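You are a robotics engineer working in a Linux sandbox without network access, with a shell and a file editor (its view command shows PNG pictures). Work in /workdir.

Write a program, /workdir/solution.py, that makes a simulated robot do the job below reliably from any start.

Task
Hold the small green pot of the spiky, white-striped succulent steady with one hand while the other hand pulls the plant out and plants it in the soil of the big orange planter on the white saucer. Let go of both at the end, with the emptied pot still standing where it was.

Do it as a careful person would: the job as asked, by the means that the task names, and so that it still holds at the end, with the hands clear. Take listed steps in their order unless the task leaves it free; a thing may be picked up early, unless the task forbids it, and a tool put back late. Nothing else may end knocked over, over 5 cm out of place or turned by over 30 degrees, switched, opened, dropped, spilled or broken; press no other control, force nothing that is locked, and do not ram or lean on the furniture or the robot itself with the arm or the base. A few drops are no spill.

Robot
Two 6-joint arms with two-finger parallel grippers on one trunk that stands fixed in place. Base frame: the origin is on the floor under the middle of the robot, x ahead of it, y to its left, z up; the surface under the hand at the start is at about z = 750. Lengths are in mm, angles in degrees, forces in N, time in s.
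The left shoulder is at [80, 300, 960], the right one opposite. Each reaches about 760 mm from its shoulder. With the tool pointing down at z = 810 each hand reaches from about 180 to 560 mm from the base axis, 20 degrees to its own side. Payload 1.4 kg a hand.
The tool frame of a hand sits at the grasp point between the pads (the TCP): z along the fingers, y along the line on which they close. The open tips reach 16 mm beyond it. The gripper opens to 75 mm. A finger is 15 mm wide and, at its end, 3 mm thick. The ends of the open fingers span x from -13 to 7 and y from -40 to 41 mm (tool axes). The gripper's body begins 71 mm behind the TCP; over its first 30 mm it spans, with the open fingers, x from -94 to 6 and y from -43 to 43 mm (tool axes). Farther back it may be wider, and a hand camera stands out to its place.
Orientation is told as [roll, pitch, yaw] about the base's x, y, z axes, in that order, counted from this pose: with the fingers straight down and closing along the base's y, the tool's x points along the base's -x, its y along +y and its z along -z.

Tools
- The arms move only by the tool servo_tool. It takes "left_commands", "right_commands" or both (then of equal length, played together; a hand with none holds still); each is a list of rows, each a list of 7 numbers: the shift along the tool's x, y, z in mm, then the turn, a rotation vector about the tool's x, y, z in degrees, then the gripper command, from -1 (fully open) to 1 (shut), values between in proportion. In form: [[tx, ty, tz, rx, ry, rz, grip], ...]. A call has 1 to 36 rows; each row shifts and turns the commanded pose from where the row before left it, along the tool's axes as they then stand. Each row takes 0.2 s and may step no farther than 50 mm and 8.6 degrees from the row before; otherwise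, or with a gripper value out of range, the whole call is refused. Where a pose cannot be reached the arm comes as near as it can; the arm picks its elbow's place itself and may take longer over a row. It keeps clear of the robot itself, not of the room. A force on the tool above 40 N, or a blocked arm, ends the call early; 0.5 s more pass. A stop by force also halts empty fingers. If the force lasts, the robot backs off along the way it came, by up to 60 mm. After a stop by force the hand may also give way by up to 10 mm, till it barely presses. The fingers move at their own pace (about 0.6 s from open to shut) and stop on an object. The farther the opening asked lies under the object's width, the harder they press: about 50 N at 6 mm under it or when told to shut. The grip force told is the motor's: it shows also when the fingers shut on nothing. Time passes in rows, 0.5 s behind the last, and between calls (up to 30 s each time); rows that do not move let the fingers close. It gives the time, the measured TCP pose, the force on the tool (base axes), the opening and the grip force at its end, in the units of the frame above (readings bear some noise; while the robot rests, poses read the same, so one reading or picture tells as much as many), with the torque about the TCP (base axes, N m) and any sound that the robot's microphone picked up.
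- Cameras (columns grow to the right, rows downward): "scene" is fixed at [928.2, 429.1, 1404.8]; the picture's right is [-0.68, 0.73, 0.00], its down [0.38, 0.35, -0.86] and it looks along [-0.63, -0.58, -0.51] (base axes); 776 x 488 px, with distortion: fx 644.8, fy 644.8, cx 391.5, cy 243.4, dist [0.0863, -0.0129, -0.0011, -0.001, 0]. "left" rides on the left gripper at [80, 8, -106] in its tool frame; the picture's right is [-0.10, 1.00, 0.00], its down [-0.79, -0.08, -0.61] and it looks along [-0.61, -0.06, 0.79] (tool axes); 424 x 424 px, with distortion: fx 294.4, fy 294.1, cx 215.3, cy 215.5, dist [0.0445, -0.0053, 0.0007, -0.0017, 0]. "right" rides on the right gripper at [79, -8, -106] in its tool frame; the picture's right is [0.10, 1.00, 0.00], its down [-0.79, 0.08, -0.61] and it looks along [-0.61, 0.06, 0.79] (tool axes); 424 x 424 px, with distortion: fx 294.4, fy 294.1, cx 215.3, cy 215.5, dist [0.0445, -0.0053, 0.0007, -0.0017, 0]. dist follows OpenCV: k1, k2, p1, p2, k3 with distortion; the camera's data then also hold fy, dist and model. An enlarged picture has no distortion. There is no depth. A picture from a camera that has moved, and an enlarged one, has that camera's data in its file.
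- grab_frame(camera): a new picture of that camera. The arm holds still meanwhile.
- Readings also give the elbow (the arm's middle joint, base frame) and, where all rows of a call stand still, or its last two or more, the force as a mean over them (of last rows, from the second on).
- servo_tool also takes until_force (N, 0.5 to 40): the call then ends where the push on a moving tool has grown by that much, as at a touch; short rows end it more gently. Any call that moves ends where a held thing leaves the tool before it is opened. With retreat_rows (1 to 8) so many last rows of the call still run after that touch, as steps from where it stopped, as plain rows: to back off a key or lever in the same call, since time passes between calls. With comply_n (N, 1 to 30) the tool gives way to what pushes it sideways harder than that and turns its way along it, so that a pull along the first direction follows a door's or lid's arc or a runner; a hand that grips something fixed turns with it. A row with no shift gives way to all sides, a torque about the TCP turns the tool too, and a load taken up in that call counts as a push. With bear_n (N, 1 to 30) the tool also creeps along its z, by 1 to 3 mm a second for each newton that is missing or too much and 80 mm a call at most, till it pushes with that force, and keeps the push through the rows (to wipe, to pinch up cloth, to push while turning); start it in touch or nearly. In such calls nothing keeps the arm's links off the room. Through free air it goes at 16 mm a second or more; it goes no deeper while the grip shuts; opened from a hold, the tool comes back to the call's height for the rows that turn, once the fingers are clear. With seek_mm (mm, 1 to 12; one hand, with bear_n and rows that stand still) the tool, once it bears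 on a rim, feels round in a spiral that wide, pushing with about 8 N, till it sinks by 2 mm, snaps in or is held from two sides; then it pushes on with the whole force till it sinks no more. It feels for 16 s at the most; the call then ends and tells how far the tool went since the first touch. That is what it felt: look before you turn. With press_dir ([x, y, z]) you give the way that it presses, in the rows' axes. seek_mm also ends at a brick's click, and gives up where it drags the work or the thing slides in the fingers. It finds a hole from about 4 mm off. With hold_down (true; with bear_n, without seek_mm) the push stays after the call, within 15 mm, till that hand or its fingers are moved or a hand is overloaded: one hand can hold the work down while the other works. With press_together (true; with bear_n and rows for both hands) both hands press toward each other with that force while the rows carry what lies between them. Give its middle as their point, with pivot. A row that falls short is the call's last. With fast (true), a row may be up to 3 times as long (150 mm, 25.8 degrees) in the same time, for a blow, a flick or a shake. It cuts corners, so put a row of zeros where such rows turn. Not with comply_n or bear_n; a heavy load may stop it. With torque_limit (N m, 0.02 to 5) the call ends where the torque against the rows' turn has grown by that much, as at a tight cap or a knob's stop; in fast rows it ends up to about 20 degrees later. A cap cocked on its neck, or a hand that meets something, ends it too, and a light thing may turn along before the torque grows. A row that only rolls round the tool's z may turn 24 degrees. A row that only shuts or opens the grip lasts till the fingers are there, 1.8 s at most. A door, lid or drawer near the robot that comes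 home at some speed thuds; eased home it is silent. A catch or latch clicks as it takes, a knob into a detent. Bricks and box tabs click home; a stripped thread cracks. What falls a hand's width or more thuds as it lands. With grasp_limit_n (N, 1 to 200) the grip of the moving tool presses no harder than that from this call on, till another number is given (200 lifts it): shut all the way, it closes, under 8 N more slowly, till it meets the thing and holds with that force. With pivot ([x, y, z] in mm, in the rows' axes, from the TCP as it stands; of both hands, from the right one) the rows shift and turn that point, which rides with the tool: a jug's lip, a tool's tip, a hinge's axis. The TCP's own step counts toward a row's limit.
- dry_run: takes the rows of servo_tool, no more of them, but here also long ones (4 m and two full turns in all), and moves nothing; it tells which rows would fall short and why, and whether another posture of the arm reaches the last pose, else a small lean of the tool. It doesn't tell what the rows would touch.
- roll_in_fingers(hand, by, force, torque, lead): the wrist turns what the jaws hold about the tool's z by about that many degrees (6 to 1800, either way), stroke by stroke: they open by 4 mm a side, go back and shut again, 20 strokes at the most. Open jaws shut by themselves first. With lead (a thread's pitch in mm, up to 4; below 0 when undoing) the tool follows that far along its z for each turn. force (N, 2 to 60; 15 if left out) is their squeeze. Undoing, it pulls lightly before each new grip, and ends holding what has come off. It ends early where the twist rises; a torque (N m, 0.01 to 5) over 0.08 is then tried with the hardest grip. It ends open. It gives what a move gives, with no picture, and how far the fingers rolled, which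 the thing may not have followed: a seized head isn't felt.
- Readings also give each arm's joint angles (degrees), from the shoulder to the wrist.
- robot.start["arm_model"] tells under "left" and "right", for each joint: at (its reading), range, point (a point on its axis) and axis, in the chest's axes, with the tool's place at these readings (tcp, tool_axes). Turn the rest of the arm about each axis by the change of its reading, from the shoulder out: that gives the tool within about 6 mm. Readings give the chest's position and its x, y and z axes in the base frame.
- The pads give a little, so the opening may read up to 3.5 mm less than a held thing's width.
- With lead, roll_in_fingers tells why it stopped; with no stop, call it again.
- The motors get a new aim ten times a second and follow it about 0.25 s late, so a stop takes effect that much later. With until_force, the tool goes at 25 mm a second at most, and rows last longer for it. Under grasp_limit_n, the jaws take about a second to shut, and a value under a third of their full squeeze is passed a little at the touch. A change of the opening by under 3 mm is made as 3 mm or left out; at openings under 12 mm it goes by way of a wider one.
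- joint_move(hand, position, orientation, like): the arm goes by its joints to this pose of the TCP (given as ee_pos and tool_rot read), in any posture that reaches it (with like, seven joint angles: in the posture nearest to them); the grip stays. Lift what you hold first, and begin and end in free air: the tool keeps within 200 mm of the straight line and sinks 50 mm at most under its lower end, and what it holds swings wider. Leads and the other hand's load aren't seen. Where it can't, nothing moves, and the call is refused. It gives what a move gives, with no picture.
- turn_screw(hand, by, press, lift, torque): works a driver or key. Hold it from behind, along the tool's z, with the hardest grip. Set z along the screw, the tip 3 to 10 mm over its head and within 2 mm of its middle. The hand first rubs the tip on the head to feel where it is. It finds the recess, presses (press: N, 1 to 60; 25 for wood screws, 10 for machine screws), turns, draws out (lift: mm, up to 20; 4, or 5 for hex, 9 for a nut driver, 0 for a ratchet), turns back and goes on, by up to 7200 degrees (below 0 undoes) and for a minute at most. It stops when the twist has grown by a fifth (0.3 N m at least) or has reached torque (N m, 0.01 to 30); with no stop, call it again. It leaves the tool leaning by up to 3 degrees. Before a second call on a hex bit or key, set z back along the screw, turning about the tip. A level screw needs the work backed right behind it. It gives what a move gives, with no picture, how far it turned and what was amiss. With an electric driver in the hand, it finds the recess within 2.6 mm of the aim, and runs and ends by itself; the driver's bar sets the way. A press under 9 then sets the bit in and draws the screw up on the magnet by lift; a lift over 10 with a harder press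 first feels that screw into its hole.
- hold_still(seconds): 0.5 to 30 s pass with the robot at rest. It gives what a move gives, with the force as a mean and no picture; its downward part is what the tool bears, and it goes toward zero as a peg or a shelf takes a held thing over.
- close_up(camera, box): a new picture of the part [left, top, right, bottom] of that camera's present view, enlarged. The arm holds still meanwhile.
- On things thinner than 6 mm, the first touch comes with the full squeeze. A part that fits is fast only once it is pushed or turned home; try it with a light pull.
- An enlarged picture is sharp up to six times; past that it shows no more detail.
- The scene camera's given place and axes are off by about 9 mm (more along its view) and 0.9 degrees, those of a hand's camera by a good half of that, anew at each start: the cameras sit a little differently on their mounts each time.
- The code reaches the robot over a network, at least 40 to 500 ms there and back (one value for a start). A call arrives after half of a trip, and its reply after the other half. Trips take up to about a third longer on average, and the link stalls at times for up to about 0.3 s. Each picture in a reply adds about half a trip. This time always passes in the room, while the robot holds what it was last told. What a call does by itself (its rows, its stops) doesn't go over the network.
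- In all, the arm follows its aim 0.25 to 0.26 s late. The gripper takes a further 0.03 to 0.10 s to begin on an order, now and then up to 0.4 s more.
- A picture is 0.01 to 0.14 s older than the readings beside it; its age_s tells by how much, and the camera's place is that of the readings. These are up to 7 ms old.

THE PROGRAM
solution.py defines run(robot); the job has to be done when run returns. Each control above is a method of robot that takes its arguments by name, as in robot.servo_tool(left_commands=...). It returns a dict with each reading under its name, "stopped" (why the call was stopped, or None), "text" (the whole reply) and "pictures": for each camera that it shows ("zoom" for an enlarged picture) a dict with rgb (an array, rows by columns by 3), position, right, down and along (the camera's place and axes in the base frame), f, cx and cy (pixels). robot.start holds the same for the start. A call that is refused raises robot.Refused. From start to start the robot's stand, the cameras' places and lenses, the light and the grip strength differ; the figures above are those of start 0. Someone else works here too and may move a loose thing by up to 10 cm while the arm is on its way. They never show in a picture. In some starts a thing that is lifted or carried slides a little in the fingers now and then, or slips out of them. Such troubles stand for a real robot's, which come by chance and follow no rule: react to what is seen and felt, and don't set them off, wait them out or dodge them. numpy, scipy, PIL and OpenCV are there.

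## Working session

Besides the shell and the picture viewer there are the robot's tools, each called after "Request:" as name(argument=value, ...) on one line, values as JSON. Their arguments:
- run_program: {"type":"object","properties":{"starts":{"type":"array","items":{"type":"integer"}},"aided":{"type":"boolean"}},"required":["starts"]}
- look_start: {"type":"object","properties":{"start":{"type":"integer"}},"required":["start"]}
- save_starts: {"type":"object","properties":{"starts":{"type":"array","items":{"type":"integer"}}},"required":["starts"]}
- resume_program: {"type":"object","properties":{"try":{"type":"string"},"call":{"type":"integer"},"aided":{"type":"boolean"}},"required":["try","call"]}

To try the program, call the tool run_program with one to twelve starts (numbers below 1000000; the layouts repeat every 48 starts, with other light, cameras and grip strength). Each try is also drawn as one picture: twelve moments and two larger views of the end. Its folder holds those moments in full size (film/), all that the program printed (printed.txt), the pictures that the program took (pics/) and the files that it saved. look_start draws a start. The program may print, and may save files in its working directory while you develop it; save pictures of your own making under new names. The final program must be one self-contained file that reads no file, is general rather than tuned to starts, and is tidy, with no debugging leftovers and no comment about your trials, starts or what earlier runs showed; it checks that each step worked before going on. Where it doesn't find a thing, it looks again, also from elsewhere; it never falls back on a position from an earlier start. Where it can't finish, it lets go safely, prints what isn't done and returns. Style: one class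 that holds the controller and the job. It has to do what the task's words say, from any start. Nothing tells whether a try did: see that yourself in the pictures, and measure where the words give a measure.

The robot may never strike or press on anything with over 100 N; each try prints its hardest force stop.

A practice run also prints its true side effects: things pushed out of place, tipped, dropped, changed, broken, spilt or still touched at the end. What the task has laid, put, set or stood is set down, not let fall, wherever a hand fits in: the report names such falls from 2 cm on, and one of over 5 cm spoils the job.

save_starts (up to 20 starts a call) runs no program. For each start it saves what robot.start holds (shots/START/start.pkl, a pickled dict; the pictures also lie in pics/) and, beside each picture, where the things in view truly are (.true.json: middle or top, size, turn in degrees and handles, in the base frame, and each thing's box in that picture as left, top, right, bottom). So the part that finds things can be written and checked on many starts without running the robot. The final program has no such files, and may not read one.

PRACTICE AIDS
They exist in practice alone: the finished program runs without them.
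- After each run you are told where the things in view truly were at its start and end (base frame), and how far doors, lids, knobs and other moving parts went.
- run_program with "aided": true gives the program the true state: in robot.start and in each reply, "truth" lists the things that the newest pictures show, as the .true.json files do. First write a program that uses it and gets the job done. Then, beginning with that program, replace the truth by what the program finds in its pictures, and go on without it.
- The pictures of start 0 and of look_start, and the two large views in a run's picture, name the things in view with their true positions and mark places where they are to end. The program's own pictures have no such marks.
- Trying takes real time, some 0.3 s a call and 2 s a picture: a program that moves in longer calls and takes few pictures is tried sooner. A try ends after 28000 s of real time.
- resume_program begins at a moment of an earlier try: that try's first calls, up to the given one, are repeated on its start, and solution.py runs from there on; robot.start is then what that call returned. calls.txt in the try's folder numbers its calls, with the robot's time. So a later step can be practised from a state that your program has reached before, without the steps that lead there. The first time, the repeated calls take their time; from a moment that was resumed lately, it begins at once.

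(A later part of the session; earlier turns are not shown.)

```bash
cd /workdir; wc -l dev/job.py; cat dev/job.py | sed -n 1,420p
```

```text
898 dev/job.py
"""Repots the striped succulent: the left hand steadies its pot, the right one plants it in the orange planter.

Lengths are in mm and angles in degrees. The arms' readings are off by more than the job allows, so each hand
measures what it is about to touch with its own camera, in the posture in which it will touch it.
"""
from contextlib import suppress
from types import SimpleNamespace

import cv2
import numpy as np
from scipy.ndimage import map_coordinates
from scipy.optimize import least_squares
from scipy.signal import find_peaks
from scipy.spatial import ConvexHull
from scipy.spatial.transform import Rotation

UP = np.array([0.0, 0.0, 1.0])
FLAT = np.array([1.0, 1.0, 0.0])
FINGERS_DOWN = np.diag([-1.0, 1.0, -1.0])
HANDS = ("left", "right")
OPEN = 75.0
TABLE_Z = 750.0
TRAVEL_Z = 1055.0

# The hand on the pot lies camera-up, which keeps its fingers and body under the other hand.
HOLD_PITCH, HOLD_HEIGHT, HOLD_BACK, HOLD_FORCE = 44.0, 39.0, 20.0, 15.0
PRESS = 12.0
# The other hand takes the rosette by its middle, where it is widest.
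GRIP_HEADING, GRIP_PAST, GRIP_FORCE = 40.0, 5.0, 15.0
GRIP_PITCHES = (25, 22, 19, 16)
MIDDLE_OVER_POT, MIDDLE_OVER_ROOT, MIDDLE_OVER_NECK = 88.0, 85.0, 33.0
LYING_Z, LYING_TILT = TABLE_Z + 29, 84.0
SOIL_UNDER_RIM, PLANT_DEPTH, TWIST = 35.0, 52.0, 15.0

# Points on the fingers, body, wrist and camera of the open hand, in tool axes.
HAND = np.array([(x, side * y, z) for xs, y, z in (
    ((-5, 7), 41, 16), ((-30, 7), 45, -12), ((-94, -45, 7), 62, -60), ((-94, 7), 44, -92),
    ((-75, -15), 30, -150), ((-75, -15), 30, -200), ((45, 100), 18, -115)) for x in xs for side in (-1, 0, 1)])


class Trouble(Exception):
    pass


def turn(degrees):
    return Rotation.from_rotvec(degrees, degrees=True).as_matrix()


def turn_of(matrix):
    return Rotation.from_matrix(matrix).as_rotvec(degrees=True)


def norm(v):
    return np.linalg.norm(v)


def unit(v):
    return v / norm(v)


def wrap(angle, period=360):
    return (angle + period / 2) % period - period / 2


def ahead(heading):
    return turn(heading * UP)[:, 0]


def heading_of(v):
    return np.degrees(np.arctan2(v[1], v[0]))


def at_height(point, z):
    return np.array([point[0], point[1], z])


def aim(heading, pitch):
    """Tool axes that point along a heading, pitched below the horizontal, with the camera underneath."""
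    return turn(heading * UP) @ turn([0, pitch - 90, 0]) @ FINGERS_DOWN


LEFT_READY = np.array([430.0, 300.0, 930.0]), aim(80, 100)


def lean_of(axes):
    """The shortest turn from the vertical to the z of these axes."""
    pivot = np.cross(UP, axes[:, 2])
    return turn(pivot / max(norm(pivot), 1e-9) * np.degrees(np.arctan2(norm(pivot), axes[2, 2])))


def arm_of(start, hand):
    model, chest = start["arm_model"][hand], np.array(start["chest position"])
    used = [i for i, axis in enumerate(model["axis"]) if np.any(axis)]
    rest, limits, points, pivots = (np.array(model[key])[used] for key in ("at", "range", "point", "axis"))
    return SimpleNamespace(rest=rest, limits=limits, points=points + chest, pivots=pivots,
                           tcp=np.array(model["tcp"]) + chest, tool=np.array(model["tool_axes"]).T)


def nearest(arm, at, axes, spare):
    """The nearest pose that leaves every joint some angle to spare and the elbow bent, and how far off it is."""
    def reached(angles):
        p, r = arm.tcp, arm.tool
        for point, matrix in zip(arm.points[::-1], turn(arm.pivots * (angles - arm.rest)[:, None])[::-1]):
            p, r = point + matrix @ (p - point), matrix @ r
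        return p, r

    def miss(angles):
        p, r = reached(angles)
        return np.r_[p - at, turn_of(r @ axes.T)]

    low, high = arm.limits[:, 0] + spare, arm.limits[:, 1] - spare
    low[2] = 15 + 4 * spare
    best = least_squares(miss, arm.rest, bounds=(low, high), max_nfev=40)
    return reached(best.x), norm(best.fun)


def view_of(picture, shift=0.0):
    f = picture["f"]
    axes = np.array([picture[key] for key in ("right", "down", "along")]).T
    return SimpleNamespace(
        rgb=cv2.GaussianBlur(picture["rgb"].astype(np.float32), (0, 0), 0.8),
        size=np.array(picture["rgb"].shape[1::-1]),
        eye=np.array(picture["position"], float) + shift,
        axes=Rotation.from_matrix(axes).as_matrix(),
        lens=np.array([[f, 0, picture["cx"]], [0, picture.get("fy", f), picture["cy"]], [0, 0, 1]]),
        dist=np.array(picture.get("dist", np.zeros(5)), float))


def project(view, points):
    q = (points - view.eye) @ view.axes
    depth = np.maximum(q[..., 2], 1.0)
    x, y = q[..., 0] / depth, q[..., 1] / depth
    k1, k2, p1, p2, k3 = view.dist
    r2 = np.minimum(x * x + y * y, 4.0)
    gain = 1 + r2 * (k1 + r2 * (k2 + r2 * k3))
    bent = np.stack([x * gain + 2 * p1 * x * y + p2 * (r2 + 2 * x * x),
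                     y * gain + 2 * p2 * x * y + p1 * (r2 + 2 * y * y)], -1)
    return bent * view.lens.diagonal()[:2] + view.lens[:2, 2]


def ray(view, uv):
    x, y = cv2.undistortPoints(np.array(uv, float).reshape(1, 1, 2), view.lens, view.dist).ravel()
    return unit(view.axes @ [x, y, 1])


def pixels_per_mm(view, point):
    return view.lens[0, 0] / max((point - view.eye) @ view.axes[:, 2], 30.0)


def shows(view, point):
    uv = project(view, point)
    return np.all((uv > 0) & (uv < view.size))


def box_round(view, point, half):
    k = min(half * pixels_per_mm(view, point), view.size.min() / 2)
    middle = np.clip(project(view, point), k, view.size - k)
    return [int(v) for v in (*(middle - k), *(middle + k))]


def sample(image, uv):
    if image.ndim == 3:
        return np.stack([sample(image[..., c], uv) for c in range(image.shape[2])], -1)
    return map_coordinates(image, [uv[..., 1], uv[..., 0]], order=1, cval=np.nan)


def green(view):
    r, g, b = np.log(np.moveaxis(view.rgb, 2, 0) + 6)
    return np.clip((g - 0.58 * r - 0.42 * b - 0.03) / 0.17, 0, 1)


def orange(view):
    r, g, _ = np.moveaxis(view.rgb, 2, 0)
    return np.clip(((r - g) / (r + g + 12) - 0.2) / 0.15, 0, 1)


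def ring(half, radius, z, n):
    """A square with rounded corners, which is a circle where the radius is half its width."""
    angle = np.radians(90 * (np.arange(4)[:, None] + (np.arange(n) + 0.5) / n)).ravel()
    corner = np.repeat([[1, 1], [-1, 1], [-1, -1], [1, -1]], n, axis=0) * (half - radius)
    return np.c_[corner + radius * np.c_[np.cos(angle), np.sin(angle)], np.full(4 * n, z)]


def vessel(top, foot, height, rounding, **traits):
    """The traits: a name, a colour, the z of the foot, the width of the lip, the share of the outline that must
    match, and the sine of the lowest angle from which the far rim shows behind what grows inside."""
    n = 4 if rounding < 1 else 9
    corners = np.vstack([ring(top, rounding * top, height, n), ring(foot, rounding * foot, 0, n)])
    return SimpleNamespace(corners=corners, top=top, height=height, grain=height / 40,
                           yaws=(0, 30, -30) if rounding < 1 else (0,), **traits)


POT = vessel(25.3, 20.5, 58.0, 0.26, name="the small green pot", colour=green, z=TABLE_Z, lip=0.0, share=0.5,
             far_rim=0.3)
PLANTER = vessel(77.5, 48.0, 121.0, 1.0, name="the orange planter", colour=orange, z=TABLE_Z + 4, lip=3.0,
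                 share=0.3, far_rim=0.0)


def outline(view, shape, foot, axes):
    """Points of the vessel where its colour ends in the picture, and the picture's outward directions there."""
    corners, n = shape.corners, len(shape.corners) // 2
    uv = project(view, foot + corners @ axes.T)
    eye = axes.T @ (view.eye - foot)
    hull = ConvexHull(uv, qhull_options="QJ").vertices
    edges = {frozenset(edge): (*edge, uv.mean(0), 0.0) for edge in zip(hull, np.roll(hull, -1))}
    for i in range(n):
        j, sight = (i + 1) % n, unit(eye - corners[i])
        facing = unit(np.cross(corners[j] - corners[i], corners[i] - corners[i + n])) @ sight
        if facing > 0.2:
            edges.setdefault(frozenset((i, j)), (i, j, uv[i + n], shape.lip))
        elif sight[2] < shape.far_rim:
            edges.pop(frozenset((i, j)), None)
    points, normals = [], []
    for a, b, inside, inset in edges.values():
        normal = unit((uv[b] - uv[a])[::-1] * [1, -1])
        count = max(1, round(norm(corners[b] - corners[a]) / shape.grain))
        along = corners[a] + np.outer((np.arange(count) + 0.5) / count, corners[b] - corners[a])
        points.append(along * (1 - FLAT * inset / shape.top))
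        normals.append(np.tile(normal * np.sign(normal @ (uv[a] - inside)), (count, 1)))
    return np.vstack(points), np.vstack(normals)


def search(view, colour, shape, foot, axes, reach, depth=0.0):
    """Slides the outline over the picture round a guess, set back by depth. Gives the best contrast and its foot."""
    half = axes[:, 2] * shape.height / 2
    sight = foot + half - view.eye
    middle = view.eye + sight + unit(sight) * depth
    k, centre = pixels_per_mm(view, middle), project(view, middle)
    points, normals = outline(view, shape, middle - half, axes)
    uv = project(view, middle - half + points @ axes.T) - centre
    r, slide = int(np.abs(uv).max() + 3 * shape.grain * k) + 2, int(reach * k)
    if r > 2 * view.size.max():
        return 0.0, foot
    stencil = np.zeros((2 * r + 1, 2 * r + 1), np.float32)
    for out in (-2.1, -1.4, -0.7, 0.7, 1.4, 2.1):
        at = np.round(uv + out * shape.grain * k * normals + r).astype(int)
        np.add.at(stencil, (at[:, 1], at[:, 0]), -np.sign(out) / (3 * len(uv)))
    patch = cv2.getRectSubPix(colour, (2 * (r + slide) + 1,) * 2, tuple(map(float, centre)))
    _, score, _, corner = cv2.minMaxLoc(cv2.matchTemplate(patch, stencil, cv2.TM_CCORR))
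    return score, view.eye + ray(view, centre + corner - slide) * (norm(sight) + depth) - half


def guesses(view, shape, foot, axes, reach):
    """Where the outline sits best in the picture at each of five distances, best first."""
    colour = shape.colour(view)
    found = [search(view, colour, shape, foot, axes, reach, depth) for depth in np.linspace(-0.7, 0.7, 5) * reach]
    return [foot for _, foot in sorted(found, key=lambda f: -f[0])]


def fit(view, shape, foot, axes, give, slack=100.0):
    """Draws the outline onto the picture's edges. Gives the share of it that matches, and the pose.

    give tells by how many degrees the vessel may be expected to turn about x, y and z, slack how far to shift.
    """
    colour, first_foot, first_axes = shape.colour(view), foot, axes
    for span in (3.5, 3, 2, 1.5, 1, 1):
        points, normals = outline(view, shape, foot, axes)
        uv = project(view, foot + points @ axes.T)
        k = pixels_per_mm(view, foot + UP * shape.height / 2) * shape.grain
        wide = max(3, round(1.5 * k))
        steps = np.arange(-int(2 * span * k) - wide - 1, int(2 * span * k) + wide + 2) / 2
        track = uv[:, None] + steps[:, None] * normals[:, None]
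        tint, rgb = sample(colour, track), np.nan_to_num(sample(view.rgb, track))
        total = np.cumsum(np.pad(np.nan_to_num(tint), ((0, 0), (1, 0))), 1)
        i = np.arange(wide, len(steps) - wide)
        drop = (total[:, i] - total[:, i - wide] - total[:, i + wide + 1] + total[:, i + 1]) / wide
        sharp = np.linalg.norm(rgb[:, i + 2] - rgb[:, i - 2], axis=2)
        j = (drop * np.sqrt(sharp) * (1 - 0.3 * (steps[i] / (span * k)) ** 2)).argmax(1)
        strength = drop[np.arange(len(j)), j]
        visible = np.isfinite(tint).all(1)
        good = visible & (strength > 0.15) & (j > 0) & (j < len(i) - 1)
        if good.sum() < 20:
            return 0.0, foot, axes
        edge = uv + steps[i][j][:, None] * normals

        def moved(x):
            turned = turn(x[3:]) @ axes
            return foot + x[:3] + (axes - turned)[:, 2] * shape.height / 2, turned

        def misses(at, turned):
            return ((project(view, at + points @ turned.T) - edge) * normals).sum(1) / k

        def cost(x):
            at, turned = moved(x)
            e = misses(at, turned)[good] / (0.25 * span)
            return np.r_[np.sign(e) * np.sqrt(np.log1p(e * e) * strength[good]),
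                         turn_of(turned @ first_axes.T) / give, (at - first_foot) / slack]

        foot, axes = moved(least_squares(cost, np.zeros(6), method="lm", max_nfev=100).x)
    matched = good & (np.abs(misses(foot, axes)) < max(0.45, 0.8 / k))
    return matched.sum() / max(visible.sum(), 0.6 * len(visible)), foot, axes


def on_table(view, shape, foot):
    """The place on the table where the vessel is seen in the same direction."""
    sight = foot + UP * shape.height / 2 - view.eye
    return foot + sight * (shape.z - foot[2]) / sight[2]


def scan(view, shape):
    """The likeliest places of the vessel on the table, best first."""
    colour, found = shape.colour(view), []
    for x in range(350, 751, 100):
        for y in range(-400, 401, 100):
            tile = np.array([x, y, shape.z])
            if shows(view, tile + UP * shape.height / 2):
                for yaw in shape.yaws:
                    score, foot = search(view, colour, shape, tile, turn(yaw * UP), 60)
                    found.append((score, on_table(view, shape, foot), yaw))
    places = []
    for score, foot, yaw in sorted(found, key=lambda f: -f[0]):
        if all(norm(np.cross(unit(foot - view.eye), other - foot)) > shape.top for other, _ in places):
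            places.append((foot, yaw))
    return places[:4]


def rosette(angle):
    """The fan of leaves as seen from the side, one mm to a pixel, round its middle."""
    u, v = np.mgrid[-45:46, -45:46]
    cos, sin, _ = ahead(angle)
    up, side = cos * u + sin * v + MIDDLE_OVER_NECK, np.abs(cos * v - sin * u)
    inside = (up > 0) & (side < np.where(up > 7, 2.5 + 0.8 * up, 3.3))
    return np.float32(inside * np.clip((54 - np.hypot(up, side)) / 22, 0, 0.9))


def lying(heading):
    """The axes of the plant on its side, with its leaves toward a heading."""
    return turn(heading * UP) @ turn([0, LYING_TILT, 0])


class Repotter:
    def __init__(self, robot):
        self.robot = robot
        self.now = dict(robot.start)
        self.arm = {hand: arm_of(robot.start, hand) for hand in HANDS}
        self.command = {hand: self.pose(hand) for hand in HANDS}
        self.opening = {hand: OPEN for hand in HANDS}
        self.mount = {hand: np.zeros(3) for hand in HANDS}
        self.lean = {hand: np.eye(3) for hand in HANDS}
        self.pot = self.bed = self.held = None
        self.slipped = False

    # Moving

    def pose(self, hand):
        tilt = Rotation.from_euler("xyz", self.now[hand + "_tool_rot"], degrees=True).as_matrix()
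        return np.array(self.now[hand + "_ee_pos"]), tilt @ FINGERS_DOWN

    def width(self, hand):
        return self.now[hand + "_gripper_width"]

    def bearing(self, hand, point):
        return heading_of(point - self.arm[hand].points[0])

    def play(self, hand, steps, **options):
        rows = [[*map(float, step), float(1 - 2 * self.opening[hand] / OPEN)] for step in steps]
        for i in range(0, len(rows), 36):
            self.now.update(self.robot.servo_tool(**{hand + "_commands": rows[i:i + 36]}, **options))
            if self.now["stopped"]:
                self.command[hand] = self.pose(hand)
                raise Trouble(f"the {hand} hand {self.now['stopped'].split(';')[0]}")

    def follow(self, hand, poses, pace=25.0):
        """Leads the commanded pose through these poses on straight lines."""
        at, axes = self.command[hand]
        steps = []
        for goal, goal_axes in poses:
            (goal, goal_axes), lack = nearest(self.arm[hand], goal, goal_axes, 1.0)
            if lack > 15:
                raise Trouble(f"the {hand} hand can't reach far enough")
            swing = turn_of(axes.T @ goal_axes)
            count = int(max(norm(goal - at) / pace, norm(swing) / 6)) + 1
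            for _ in range(count):
                steps.append(np.r_[axes.T @ (goal - at), swing] / count)
                axes = axes @ turn(swing / count)
            at = goal
        self.command[hand] = (at, axes)
        self.play(hand, steps)

    def miss(self, hand, at):
        """What the hand lacks of a place. A little along the arm is let pass: it costs the elbow a wide swing."""
        miss, outward = at - self.pose(hand)[0], ahead(self.bearing(hand, at))
        return miss - outward * np.clip(miss @ outward, -2, 2)

    def corrected(self, hand, at, axes):
        """The command that makes up for most of what the soft arm still misses of a pose."""
        swing = turn(0.6 * turn_of(axes @ self.pose(hand)[1].T))
        return self.command[hand][0] + 0.75 * self.miss(hand, at), swing @ self.command[hand][1]

    def go(self, hand, at, upright_axes, within=3.0, pace=20.0):
        """Brings the hand to a pose in free air and corrects it till the readings agree."""
        axes = self.lean[hand] @ upright_axes
        self.follow(hand, [(at, axes)], pace)
        for _ in range(8):
            if norm(self.miss(hand, at)) < within and norm(turn_of(axes @ self.pose(hand)[1].T)) < 1 + within / 4:
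                return
            better = self.corrected(hand, at, axes)
            if norm(better[0] - at) > 25:
                break
            self.follow(hand, [better], 10)
        if norm(self.miss(hand, at)) > within + 7:
            raise Trouble(f"the {hand} hand is held back")

    def jaws(self, hand, opening, force=200):
        self.opening[hand] = opening
        self.play(hand, [np.zeros(6)], grasp_limit_n=force)
        return self.width(hand)

    def reaches(self, hand, poses):
        return all(nearest(self.arm[hand], at, self.lean[hand] @ axes, 4.0)[1] < 0.5 for at, axes in poses)

    def choose(self, hand, options, poses_of):
        """The first of the options whose poses are all within reach."""
        for option in options:
            if self.reaches(hand, poses_of(option)):
                return option
        raise Trouble(f"the {hand} hand has no posture for the work")

    def rise(self, hand):
        at, axes = self.command[hand]
```

```bash
cd /workdir; sed -n 420,900p dev/job.py
```

```text
        at, axes = self.command[hand]
        if at[2] < 1000:
            self.follow(hand, [(at + min(1000 - at[2], 70) * UP, axes),
                               (at_height(at, 1000), aim(self.bearing(hand, at), 55))], 15)

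    # Looking

    def look(self, camera, box=None):
        if box is None:
            picture = self.robot.grab_frame(camera=camera)["pictures"][camera]
        else:
            picture = self.robot.close_up(camera=camera, box=box)["pictures"]["zoom"]
        return view_of(picture, self.pose(camera)[1] @ self.mount[camera] if camera in HANDS else 0.0)

    def find_fingers(self, hand):
        """Learns how the camera sits on the hand from where it sees the fingertips at two openings."""
        views, tips = [], []
        at, axes = self.pose(hand)
        for opening in (26, OPEN):
            half = self.jaws(hand, opening) / 2 + 1
            views.append(self.look(hand, [85, 70, 345, 330]))
            tips += [[6, -half, 16], [6, half, 16]]
        tips = at + np.array(sorted(tips, key=lambda tip: tip[1])) @ axes.T
        change = np.log(views[0].rgb + 10) - np.log(views[1].rgb + 10)
        change -= np.median(change, axis=(0, 1))
        change = np.linalg.norm(change, axis=2) + 2 * np.abs(change[..., 0] - change[..., 2])
        mask = cv2.morphologyEx(np.uint8(change > 0.2), cv2.MORPH_OPEN, np.ones((3, 3)))
        _, labels, stats, _ = cv2.connectedComponentsWithStats(mask)
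        mask = (labels > 0) & (stats[labels, cv2.CC_STAT_AREA] > 1500)
        skyline = np.where(mask.any(0), mask.argmax(0), len(mask))
        seen = []
        for u in find_peaks(-skyline, prominence=25, distance=40)[0]:
            near = np.arange(max(u - 12, 0), min(u + 13, len(skyline)))
            seen.append([np.average(near, weights=np.maximum(skyline[u] + 4 - skyline[near], 0)), skyline[u]])
        if len(seen) == 4:
            best = least_squares(lambda shift: (project(views[1], tips - axes @ shift) - seen).ravel(), np.zeros(3))
            if np.abs(best.fun).max() < 3 and norm(best.x) < 20:
                self.mount[hand] = best.x
                return
        raise Trouble(f"the {hand} camera doesn't see the fingertips")

    def spot(self, camera, shape):
        """Looks for a vessel anywhere on the table. Gives its foot and yaw, or None."""
        wide = self.look(camera)
        for foot, yaw in scan(wide, shape):
            if shows(wide, foot + UP * shape.height / 2):
                view = self.look(camera, box_round(wide, foot + UP * shape.height / 2, 1.6 * shape.top + 30))
                foot = guesses(view, shape, foot, turn(yaw * UP), 40)[0]
                share, foot, axes = fit(view, shape, foot, turn(yaw * UP), np.array([1, 1, 15]))
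                if share > shape.share and abs(foot[2] - shape.z) < 60:
                    return on_table(view, shape, foot), wrap(heading_of(axes[:, 0]), 90)
        return None

    def locate(self, shape, hand):
        """Finds a vessel with the scene camera, else from several places with this hand's camera too."""
        found, side = self.spot("scene", shape), 1 if hand == "left" else -1
        for y, heading in ((300, 0), (200, -20), (300, -35), (400, 20)):
            if found:
                return found
            self.rise(hand)
            self.follow(hand, [(np.array([420, side * y, TRAVEL_Z]), aim(side * heading, 65))])
            found = self.spot("scene", shape) or self.spot(hand, shape)
        if not found:
            raise Trouble(f"{shape.name} wasn't found")
        return found

    def measure(self, hand, shape, foot, yaw, reach, give, slack=100.0, share=None):
        """Measures a vessel near a guess, in the terms of this hand's readings. Gives its foot and yaw.

        The vessel stands upright, so its seeming lean is the hand's own, which is kept for later moves.
        """
        tcp, lean = self.pose(hand)[0], self.lean[hand]
        foot, axes = tcp + lean @ (foot - tcp), lean @ turn(yaw * UP)
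        view = self.look(hand)
        feet = guesses(view, shape, foot, axes, reach)[:3] if reach else []
        if shape is POT:
            view = self.look(hand, box_round(view, feet[0] + UP * shape.height / 2, 2.4 * shape.top))
        matched, foot, axes = max((fit(view, shape, f, axes, np.array([give, give, 10]), slack)
                                   for f in feet + [foot]), key=lambda result: result[0])
        lean = lean_of(axes)
        foot = tcp + lean.T @ (foot - tcp)
        if matched < (share or shape.share) or norm(turn_of(lean)) > 14 or abs(foot[2] - shape.z) > 45:
            raise Trouble(f"the {hand} hand doesn't see {shape.name}")
        self.lean[hand] = lean
        return foot, heading_of(lean.T @ axes[:, 0])

    def seen(self, view, points):
        """Where points, given in the terms of the right hand's readings, lie in its camera's view."""
        tcp = self.pose("right")[0]
        return project(view, tcp + (points - tcp) @ self.lean["right"].T)

    def find_rosette(self, middle, axes, reach, most, hidden=()):
        """Looks for the rosette in the yz plane of these axes, shifted by up to reach and leaning by up to most.

        Gives the match, its middle and its lean about x. What is green within the hidden posts doesn't count.
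        """
        view = self.look("right")
        colour = green(view)
        for foot, radius, top in hidden:
            rings = np.vstack([ring(radius, radius, z, 4) for z in (foot[2], top)]) + foot * FLAT
            cv2.fillConvexPoly(colour, cv2.convexHull(np.int32(self.seen(view, rings).clip(-1e4, 1e4))), 0.0)
        u, v = np.mgrid[-reach - 45:reach + 46, -reach - 45:reach + 46]
        plane = middle + u[..., None] * axes[:, 2] - v[..., None] * axes[:, 1]
        image, found = np.nan_to_num(sample(colour, self.seen(view, plane))), []
        for angle in range(-most, most + 1, 3):
            fan = rosette(angle)
            unlike, _, (j, i), _ = cv2.minMaxLoc(cv2.matchTemplate(image, fan, cv2.TM_SQDIFF))
            found.append((1 - unlike / np.sum(fan ** 2), plane[i + 45, j + 45], angle))
        return max(found, key=lambda f: f[0])

    def survey(self, point, back, heading, steepest):
        """Takes the right hand high up before a point and tips its camera down toward it."""
        over = at_height(point - back * ahead(heading), 1000)
        pitch = self.choose("right", range(steepest, 29, -5), lambda pitch: [(over, aim(heading, pitch))])
        self.rise("right")
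        self.go("right", over, aim(heading, pitch), 8)

    # The planter

    def survey_planter(self):
        """Measures the planter from above and from the side, and chooses a free place in its soil."""
        foot = sighted = self.locate(PLANTER, "right")[0]
        self.survey(foot, 90, self.bearing("right", foot) + 20, 70)
        foot, _ = self.measure("right", PLANTER, foot, 0, 50, 3)
        leaves = np.mgrid[-84:85:4, -84:85:4, 10:41:10].reshape(3, -1).T
        self.plan_bed(foot, sighted, self.green_of(foot, leaves[np.hypot(leaves[:, 0], leaves[:, 1]) < 85]))

        heading = self.bed.heading
        beside, axes = foot - 80 * ahead(heading) + UP * (PLANTER.height + 78), aim(heading, GRIP_PITCHES[0])
        self.follow("right", [(beside + 40 * UP, self.lean["right"] @ axes)])
        self.go("right", beside, axes, 5)
        foot, _ = self.measure("right", PLANTER, foot, 0, 25, 3)
        self.plan_bed(foot, sighted, self.green_of(foot, self.bed.leaves))
        self.follow("right", [(at_height(beside - 40 * ahead(heading), TRAVEL_Z), aim(heading, 40))])

    def green_of(self, foot, leaves):
        """Those of these points over the planter's rim that look green."""
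        view = self.look("right")
        return leaves[sample(green(view), self.seen(view, foot + UP * PLANTER.height + leaves)) > 0.6]

    def plan_bed(self, foot, sighted, leaves):
        """Plans the planting away from the leaves of what grows there already."""
        bearing = self.bearing("right", foot)
        crowded = len(leaves) > 60
        taken = heading_of(leaves.mean(0)) if crowded else bearing
        self.bed = SimpleNamespace(foot=foot, sighted=sighted, leaves=leaves, lean=self.lean["right"],
                                   neighbour=64 * crowded * ahead(taken), offset=-14 * crowded * ahead(taken))
        headings = sorted(np.arange(-60, 61, 5) + bearing,
                          key=lambda h: abs(h - bearing) / 100 + max(abs(wrap(h - taken)) - 75, 0))
        pitch = self.held.pitch if self.held else GRIP_PITCHES[2]
        self.bed.heading = self.choose("right", headings, lambda heading: self.planting_poses(pitch, heading))

    def planting_poses(self, pitch, heading):
        return [(at_height(self.bed.foot + self.bed.offset, z), aim(heading + twist, pitch))
                for z, twist in ((TRAVEL_Z, 0), (940, TWIST), (870, TWIST), (870, -TWIST))]

    def check_planter(self):
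        """Follows the planter where the scene camera shows that it has been moved."""
        bed, found = self.bed, self.spot("scene", PLANTER)
        self.lean["right"] = bed.lean
        if found and 12 < norm(found[0] - bed.sighted) < 130:
            self.plan_bed(bed.foot + found[0] - bed.sighted, found[0], bed.leaves)

    # The pot

    def find_pot(self):
        foot, yaw = self.locate(POT, "left")
        self.pot = SimpleNamespace(foot=foot, yaw=yaw, sighted=foot)

    def hold_pot(self):
        foot, yaw = self.pot.foot, self.pot.yaw

        def pose(heading, back, up):
            return (foot + (HOLD_HEIGHT + up) * UP - (HOLD_BACK + back) * ahead(heading),
                    aim(heading + 180, 180 - HOLD_PITCH))

        self.follow("left", [LEFT_READY])
        for back, up, reach, give, within in ((95, 95, 60, 3, 8), (70, 35, 20, 3, 5), (50, 10, 12, 2, 3),
                                              (0, 0, 0, 0, 1.5)):
            headings = sorted(np.arange(-120, -59, 2), key=lambda h: abs(wrap(h - yaw, 90)) + abs(h + 90) / 10)
            self.pot.heading = self.choose("left", headings, lambda h: [pose(h, back, up), pose(h, 0, 0)])
            self.go("left", *pose(self.pot.heading, back, up), within, 20 if reach else 10)
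            if reach:
                foot, yaw = self.measure("left", POT, foot, yaw, reach, give)
        self.jaws("left", 0, HOLD_FORCE)
        self.check_pot_held()
        self.pot.foot, self.pot.yaw = at_height(foot, POT.z), self.pot.heading + 90
        at, axes = self.command["left"]
        self.follow("left", [(at - PRESS * UP, axes)], 4)

    def check_pot_held(self):
        if not 40 < self.width("left") < 56:
            raise Trouble("the left hand has no hold of the pot")

    def release_pot(self):
        self.follow("left", [self.pose("left")], 4)
        self.jaws("left", OPEN)
        at, axes = self.command["left"]
        back = -unit(axes[:, 2] * FLAT)
        self.follow("left", [(at + 45 * back + 30 * UP, axes), LEFT_READY], 12)

    # The plant

    def shut_on(self, middle, axes, pitch):
        """Grips the plant and keeps its pose in tool axes."""
        if not 44 < self.jaws("right", 0, GRIP_FORCE) < 68:
            raise Trouble("the right hand didn't get hold of the plant")
        at, hand = self.pose("right")[0], self.lean["right"].T @ self.pose("right")[1]
        self.held = SimpleNamespace(middle=hand.T @ (middle - at) * [1, 0, 1], axes=hand.T @ axes, pitch=pitch)

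    def holding(self, middle, axes):
        """The pose of the hand that gives the plant this pose."""
        hand = axes @ self.held.axes.T
        return middle - hand @ self.held.middle, hand

    def take_plant(self):
        """Takes the plant out of its pot, or from the table if it has fallen there."""
        foot, yaw, facing = self.pot.foot, self.pot.yaw, turn(GRIP_HEADING * UP)
        shift = MIDDLE_OVER_POT * UP

        def pose(back, up, pitch):
            return foot + shift + up * UP + (GRIP_PAST - back) * facing[:, 0], aim(GRIP_HEADING, pitch)

        self.follow("right", [(at_height(pose(150, 0, 0)[0], TRAVEL_Z), aim(GRIP_HEADING, 35))])
        self.go("right", *pose(100, 55, 40), 8)
        foot, yaw = self.measure("right", POT, foot, yaw, 45, 3)
        if self.slipped:
            match, middle, _ = self.find_rosette(foot + shift + 20 * UP, facing, 35, 21)
            if match < 0.25:
                return self.pick_up()
            shift = shift if norm(middle - foot - shift) < 12 else middle - foot
        pitch = self.choose("right", GRIP_PITCHES,
                            lambda pitch: [pose(0, 90, pitch), *self.planting_poses(pitch, self.bed.heading)])
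        for back, reach, give in ((70, 20, 3), (35, 8, 1)):
            self.go("right", *pose(back, -3, pitch))
            foot, yaw = self.measure("right", POT, foot, yaw, reach, give)
        self.go("right", *pose(0, 0, pitch), within=2, pace=8)
        self.shut_on(foot + shift, facing, pitch)
        self.pull_out()

    def pull_out(self):
        start, axes = self.pose("right")
        for _ in range(12):
            self.check_pot_held()
            risen = self.pose("right")[0][2] - start[2]
            if risen > POT.height + 4:
                at, back = self.command["right"][0], -ahead(GRIP_HEADING)
                return self.follow("right", [(at + 50 * back + 45 * UP, axes),
                                             (at_height(at + 90 * back, TRAVEL_Z), axes)], 12)
            goal = start + min(risen + 20, POT.height + 14) * UP
            self.follow("right", [self.corrected("right", goal, axes)], 4)
        raise Trouble("the plant doesn't come out")

    def check_hold(self):
        """Sees how the plant now sits in the fingers."""
        held = self.held
        at, hand = self.pose("right")[0], self.lean["right"].T @ self.pose("right")[1]
        match, middle, lean = self.find_rosette(at + hand @ held.middle, hand @ held.axes, 25, 36)
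        if match < 0.25:
            raise Trouble("the plant sits badly in the fingers")
        held.middle = hand.T @ (middle - at) * [1, 0, 1]
        held.axes = held.axes @ turn([lean - np.clip(lean, -5, 5), 0, 0])

    def plant(self):
        bed, foot = self.bed, self.bed.foot

        def pose(depth):
            """The hand's pose when the root ball reaches so far into the soil."""
            up = PLANTER.height - SOIL_UNDER_RIM - depth + MIDDLE_OVER_ROOT
            return self.holding(foot + bed.offset + up * UP, turn(bed.heading * UP))

        goal, upright = pose(0)
        self.follow("right", [(at_height(goal, TRAVEL_Z), bed.lean @ upright)], 12)
        self.go("right", *pose(-SOIL_UNDER_RIM - 25), 4, 10)
        self.go("right", *pose(-8), 3, 10)
        last_round = False
        for _ in range(16):
            now = self.pose("right")[0]
            depth = pose(0)[0][2] - now[2]
            if last_round:
                return
            last_round = depth > PLANT_DEPTH - 4
            if depth < 25:
                with suppress(Trouble):
                    foot, _ = self.measure("right", PLANTER, bed.foot, 0, 0, 0.2, 3, 0.15)
                # Once the soil holds the root ball, a sideways push would only tip the plant in the fingers.
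                goal = pose(0)[0] if depth < 10 else now
            at, axes = self.corrected("right", at_height(goal, now[2]), bed.lean @ upright)
            aside = (at - now) * FLAT
            low = max(at[2] - np.clip(PLANT_DEPTH - depth, 0, 12), now[2] - 25)
            self.follow("right", [
                (at_height(now + aside / max(norm(aside) / 6, 1), z), turn(twist * UP) @ axes) for z, twist in zip(
                    np.linspace(at[2], low, 5)[[1, 2, 3, 4, 4]], (TWIST, -TWIST, TWIST, -TWIST, 0))])
        raise Trouble("the root ball doesn't go all the way into the soil")

    def release_plant(self):
        self.held = None
        self.follow("right", [self.pose("right")], 5)
        self.jaws("right", OPEN)
        at, axes = self.pose("right")
        self.go("right", at + 25 * UP, self.lean["right"].T @ axes, 3, 5)
        self.follow("right", [(at + 90 * UP - 30 * ahead(self.bed.heading), axes),
                              (at_height(at - 90 * ahead(self.bed.heading), TRAVEL_Z), axes)], 15)

    # A fallen plant

    def posts(self):
        """What stands round the work as upright cylinders: foot, radius and z of the top. The first two are green."""
        pot, planter, wrist = self.pot.foot, self.bed.foot, -ahead(self.pot.heading)
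        return [(pot, 36, pot[2] + 60), (planter + self.bed.neighbour + 95 * UP, 46, planter[2] + 175),
                (planter, 90, planter[2] + 20), (planter, 80, planter[2] + PLANTER.height),
                (pot + 45 * wrist, 20, pot[2] + 200), (pot + 75 * wrist, 55, pot[2] + 110),
                (pot + 150 * wrist, 60, pot[2] + 220)]

    def clearance(self, poses):
        """How far the right hand stays from the posts in these poses. Below zero too where it would meet the table."""
        points = np.vstack([at + HAND @ axes.T for at, axes in poses])
        if points[:, 2].min() < TABLE_Z:
            return -100.0
        return min(np.maximum(np.hypot(*(points - foot)[:, :2].T) - radius, points[:, 2] - top).min()
                   for foot, radius, top in self.posts())

    def free_place(self):
        """A place on the table before the gap between pot and planter."""
        return at_height(0.68 * self.pot.foot + 0.32 * self.bed.foot - 75 * ahead(0), LYING_Z)

    def see_fallen(self, middle, heading, reach, most):
        match, middle, angle = self.find_rosette(middle, turn(heading * UP) @ turn([0, 90, 0]), reach, most,
                                                 self.posts()[:2])
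        return match, middle, heading - angle

    def find_fallen(self):
        """Looks for the plant on the table from one place after another. Gives its rosette's middle and heading."""
        for shift in ((0, 0, 0), (120, 0, 0), (0, -130, 0), (0, 110, 0), (200, -40, 0), (120, -250, 0)):
            middle = self.free_place() + shift
            with suppress(Trouble):
                for back, reach, least in ((70, 200, 0.15), (30, 50, 0.4)):
                    self.survey(middle, back, self.bearing("right", middle), 85)
                    match, middle, heading = self.see_fallen(middle, 0, reach, 180)
                    if match < least:
                        break
                else:
                    return middle, heading
        raise Trouble("the fallen plant wasn't found")

    def over_fallen(self, middle, heading, grasp):
        """The hand's poses at the lying plant and above it."""
        return [(middle + up * UP, lying(heading) @ grasp) for up in (0, 110)]

    def grasps(self, middle, heading, pitches, flips=(0,)):
        """The clear and reachable ways to take the lying plant, as pitch and tool axes on the plant, best first."""
        ways = [(pitch, roll, aim(roll, pitch) @ turn([0, 0, flip]))
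                for pitch in pitches for flip in flips for roll in (0, 12, -12, 24, -24)]
        rated = [(self.clearance(self.over_fallen(middle, heading, way[2])), way) for way in ways]
        for room, way in sorted(rated, key=lambda r: abs(r[1][1]) / 2 - min(r[0], 25)):
            if room > 0 and self.reaches("right", self.over_fallen(middle, heading, way[2])):
                yield way

    def plan_turning(self, middle, heading, pitches):
        """A way to take the plant, and a place and heading to lay it where it can be taken as for planting."""
        layings = [(place, h) for place in (self.free_place(), middle) for h in (135, 150, 120, -60, -75, -45)
                   if any(self.grasps(place, h, pitches))]
        for way in self.grasps(middle, heading, (0, 15, -15, 30, -30, -45), (0, 180)):
            for laying in layings:
                poses = self.over_fallen(*laying, way[2])
                if self.clearance(poses) > 0 and self.reaches("right", poses):
                    return way, laying
        raise Trouble("the fallen plant lies where the right hand can't take it")

    def pick_up(self):
        """Takes the plant up from the table and turns it upright. If it lies awkwardly, lays it otherwise first."""
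        pitches = [pitch for pitch in (31, 25, 37, 19)
                   if self.reaches("right", self.planting_poses(pitch, self.bed.heading))]
        for _ in range(3):
            middle, heading = self.find_fallen()
            way, laying = next(self.grasps(middle, heading, pitches), None), None
            if way is None:
                way, laying = self.plan_turning(middle, heading, pitches)
            pitch, roll, grasp = way
            self.follow("right", [(at_height(middle, 960), aim(self.bearing("right", middle), 60))])
            for up in (110, 50):
                self.go("right", middle + up * UP, lying(heading) @ grasp, 3, 12)
                match, middle, heading = self.see_fallen(middle, heading, 30, 18)
                if match < 0.3:
                    raise Trouble("the right hand lost sight of the fallen plant")
            self.go("right", middle + 35 * UP, lying(heading) @ grasp, 2, 10)
            at, axes = self.command["right"]
            self.follow("right", [(at - 47 * UP, axes)], 6)
            self.shut_on(at_height(middle, self.pose("right")[0][2] + 8), lying(heading) @ turn(roll * UP), pitch)
            self.follow("right", [(at + 75 * UP, axes)], 8)
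            if laying is None:
                place = self.free_place()
                return self.follow("right", [(at_height(place, 1010), aim(self.bearing("right", place), 70)), (
                    at_height(place, TRAVEL_Z), aim(self.bed.heading, pitch))], 12)
            self.put_down(laying[0], lying(laying[1]) @ turn(roll * UP))
        raise Trouble("the fallen plant can't be taken as for planting")

    def put_down(self, middle, axes):
        """Lowers the plant till the table bears it, and lets go."""
        at, hand = self.holding(middle, axes)
        self.follow("right", [(at_height(at, self.command["right"][0][2]), self.lean["right"] @ hand)], 12)
        self.go("right", at + 25 * UP, hand, 3, 10)
        at, axes = self.command["right"]
        self.follow("right", [(at - 40 * UP, axes)], 5)
        self.held = None
        self.jaws("right", OPEN)
        self.follow("right", [(at + 50 * UP, axes)], 8)

    # The job

    def transplant(self):
        if not self.held:
            self.take_plant()
        self.check_hold()
        self.check_planter()
        self.plant()

    def regroup(self):
        """Brings the right hand back up after a trouble, open unless it still holds the plant."""
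        if self.held and self.jaws("right", 0, GRIP_FORCE) < 44:
            self.held, self.slipped = None, True
        if not self.held:
            self.jaws("right", OPEN)
        self.rise("right")

    def check_result(self):
        bed = self.bed
        self.survey(bed.foot, 110, bed.heading, 60)
        foot, _ = self.measure("right", PLANTER, bed.foot, 0, 25, 3)
        middle = foot + bed.offset + (PLANTER.height - SOIL_UNDER_RIM - PLANT_DEPTH + MIDDLE_OVER_ROOT) * UP
        if self.find_rosette(middle, turn(bed.heading * UP), 20, 0, self.posts()[1:2])[0] < 0.25:
            raise Trouble("the plant isn't seen standing in the planter")
        if norm(self.locate(POT, "left")[0] - self.pot.sighted) > 40:
            raise Trouble("the pot isn't seen where it stood")

    def let_go(self):
        """Frees both hands. A plant that is still held is first stood on the table."""
        with suppress(Trouble, self.robot.Refused):
            self.regroup()
            if self.held:
                self.follow("right", [(at_height(self.command["right"][0], TRAVEL_Z), self.command["right"][1])])
                self.put_down(at_height(self.free_place(), TABLE_Z + MIDDLE_OVER_ROOT), turn(GRIP_HEADING * UP))
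        with suppress(Trouble, self.robot.Refused):
            if self.opening["left"] < OPEN:
                self.release_pot()

    def persist(self, step, *remedies, times=3):
        """Does a step. Where it fails, applies the remedies and tries again."""
        for _ in range(times - 1):
            try:
                return step()
            except Trouble as trouble:
                print(f"Trying again: {trouble}.")
            for remedy in remedies:
                remedy()
        return step()

    def run(self):
        undone = "holding the pot and moving the plant"
        try:
            for hand in HANDS:
                self.persist(lambda: self.find_fingers(hand), lambda: self.rise(hand))
            self.find_pot()
            self.persist(self.survey_planter)
            self.persist(self.hold_pot, self.release_pot, self.find_pot)
            undone = "moving the plant into the planter"
            self.persist(self.transplant, self.regroup, times=5)
            undone = "letting go and checking the result"
            self.release_plant()
            self.release_pot()
            self.persist(self.check_result, times=2)
            print("The succulent stands in the planter and its empty pot where it was.")
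        except (Trouble, self.robot.Refused) as trouble:
            self.let_go()
            print(f"Not done: {undone}, because {trouble}.")


def run(robot):
    Repotter(robot).run()
```

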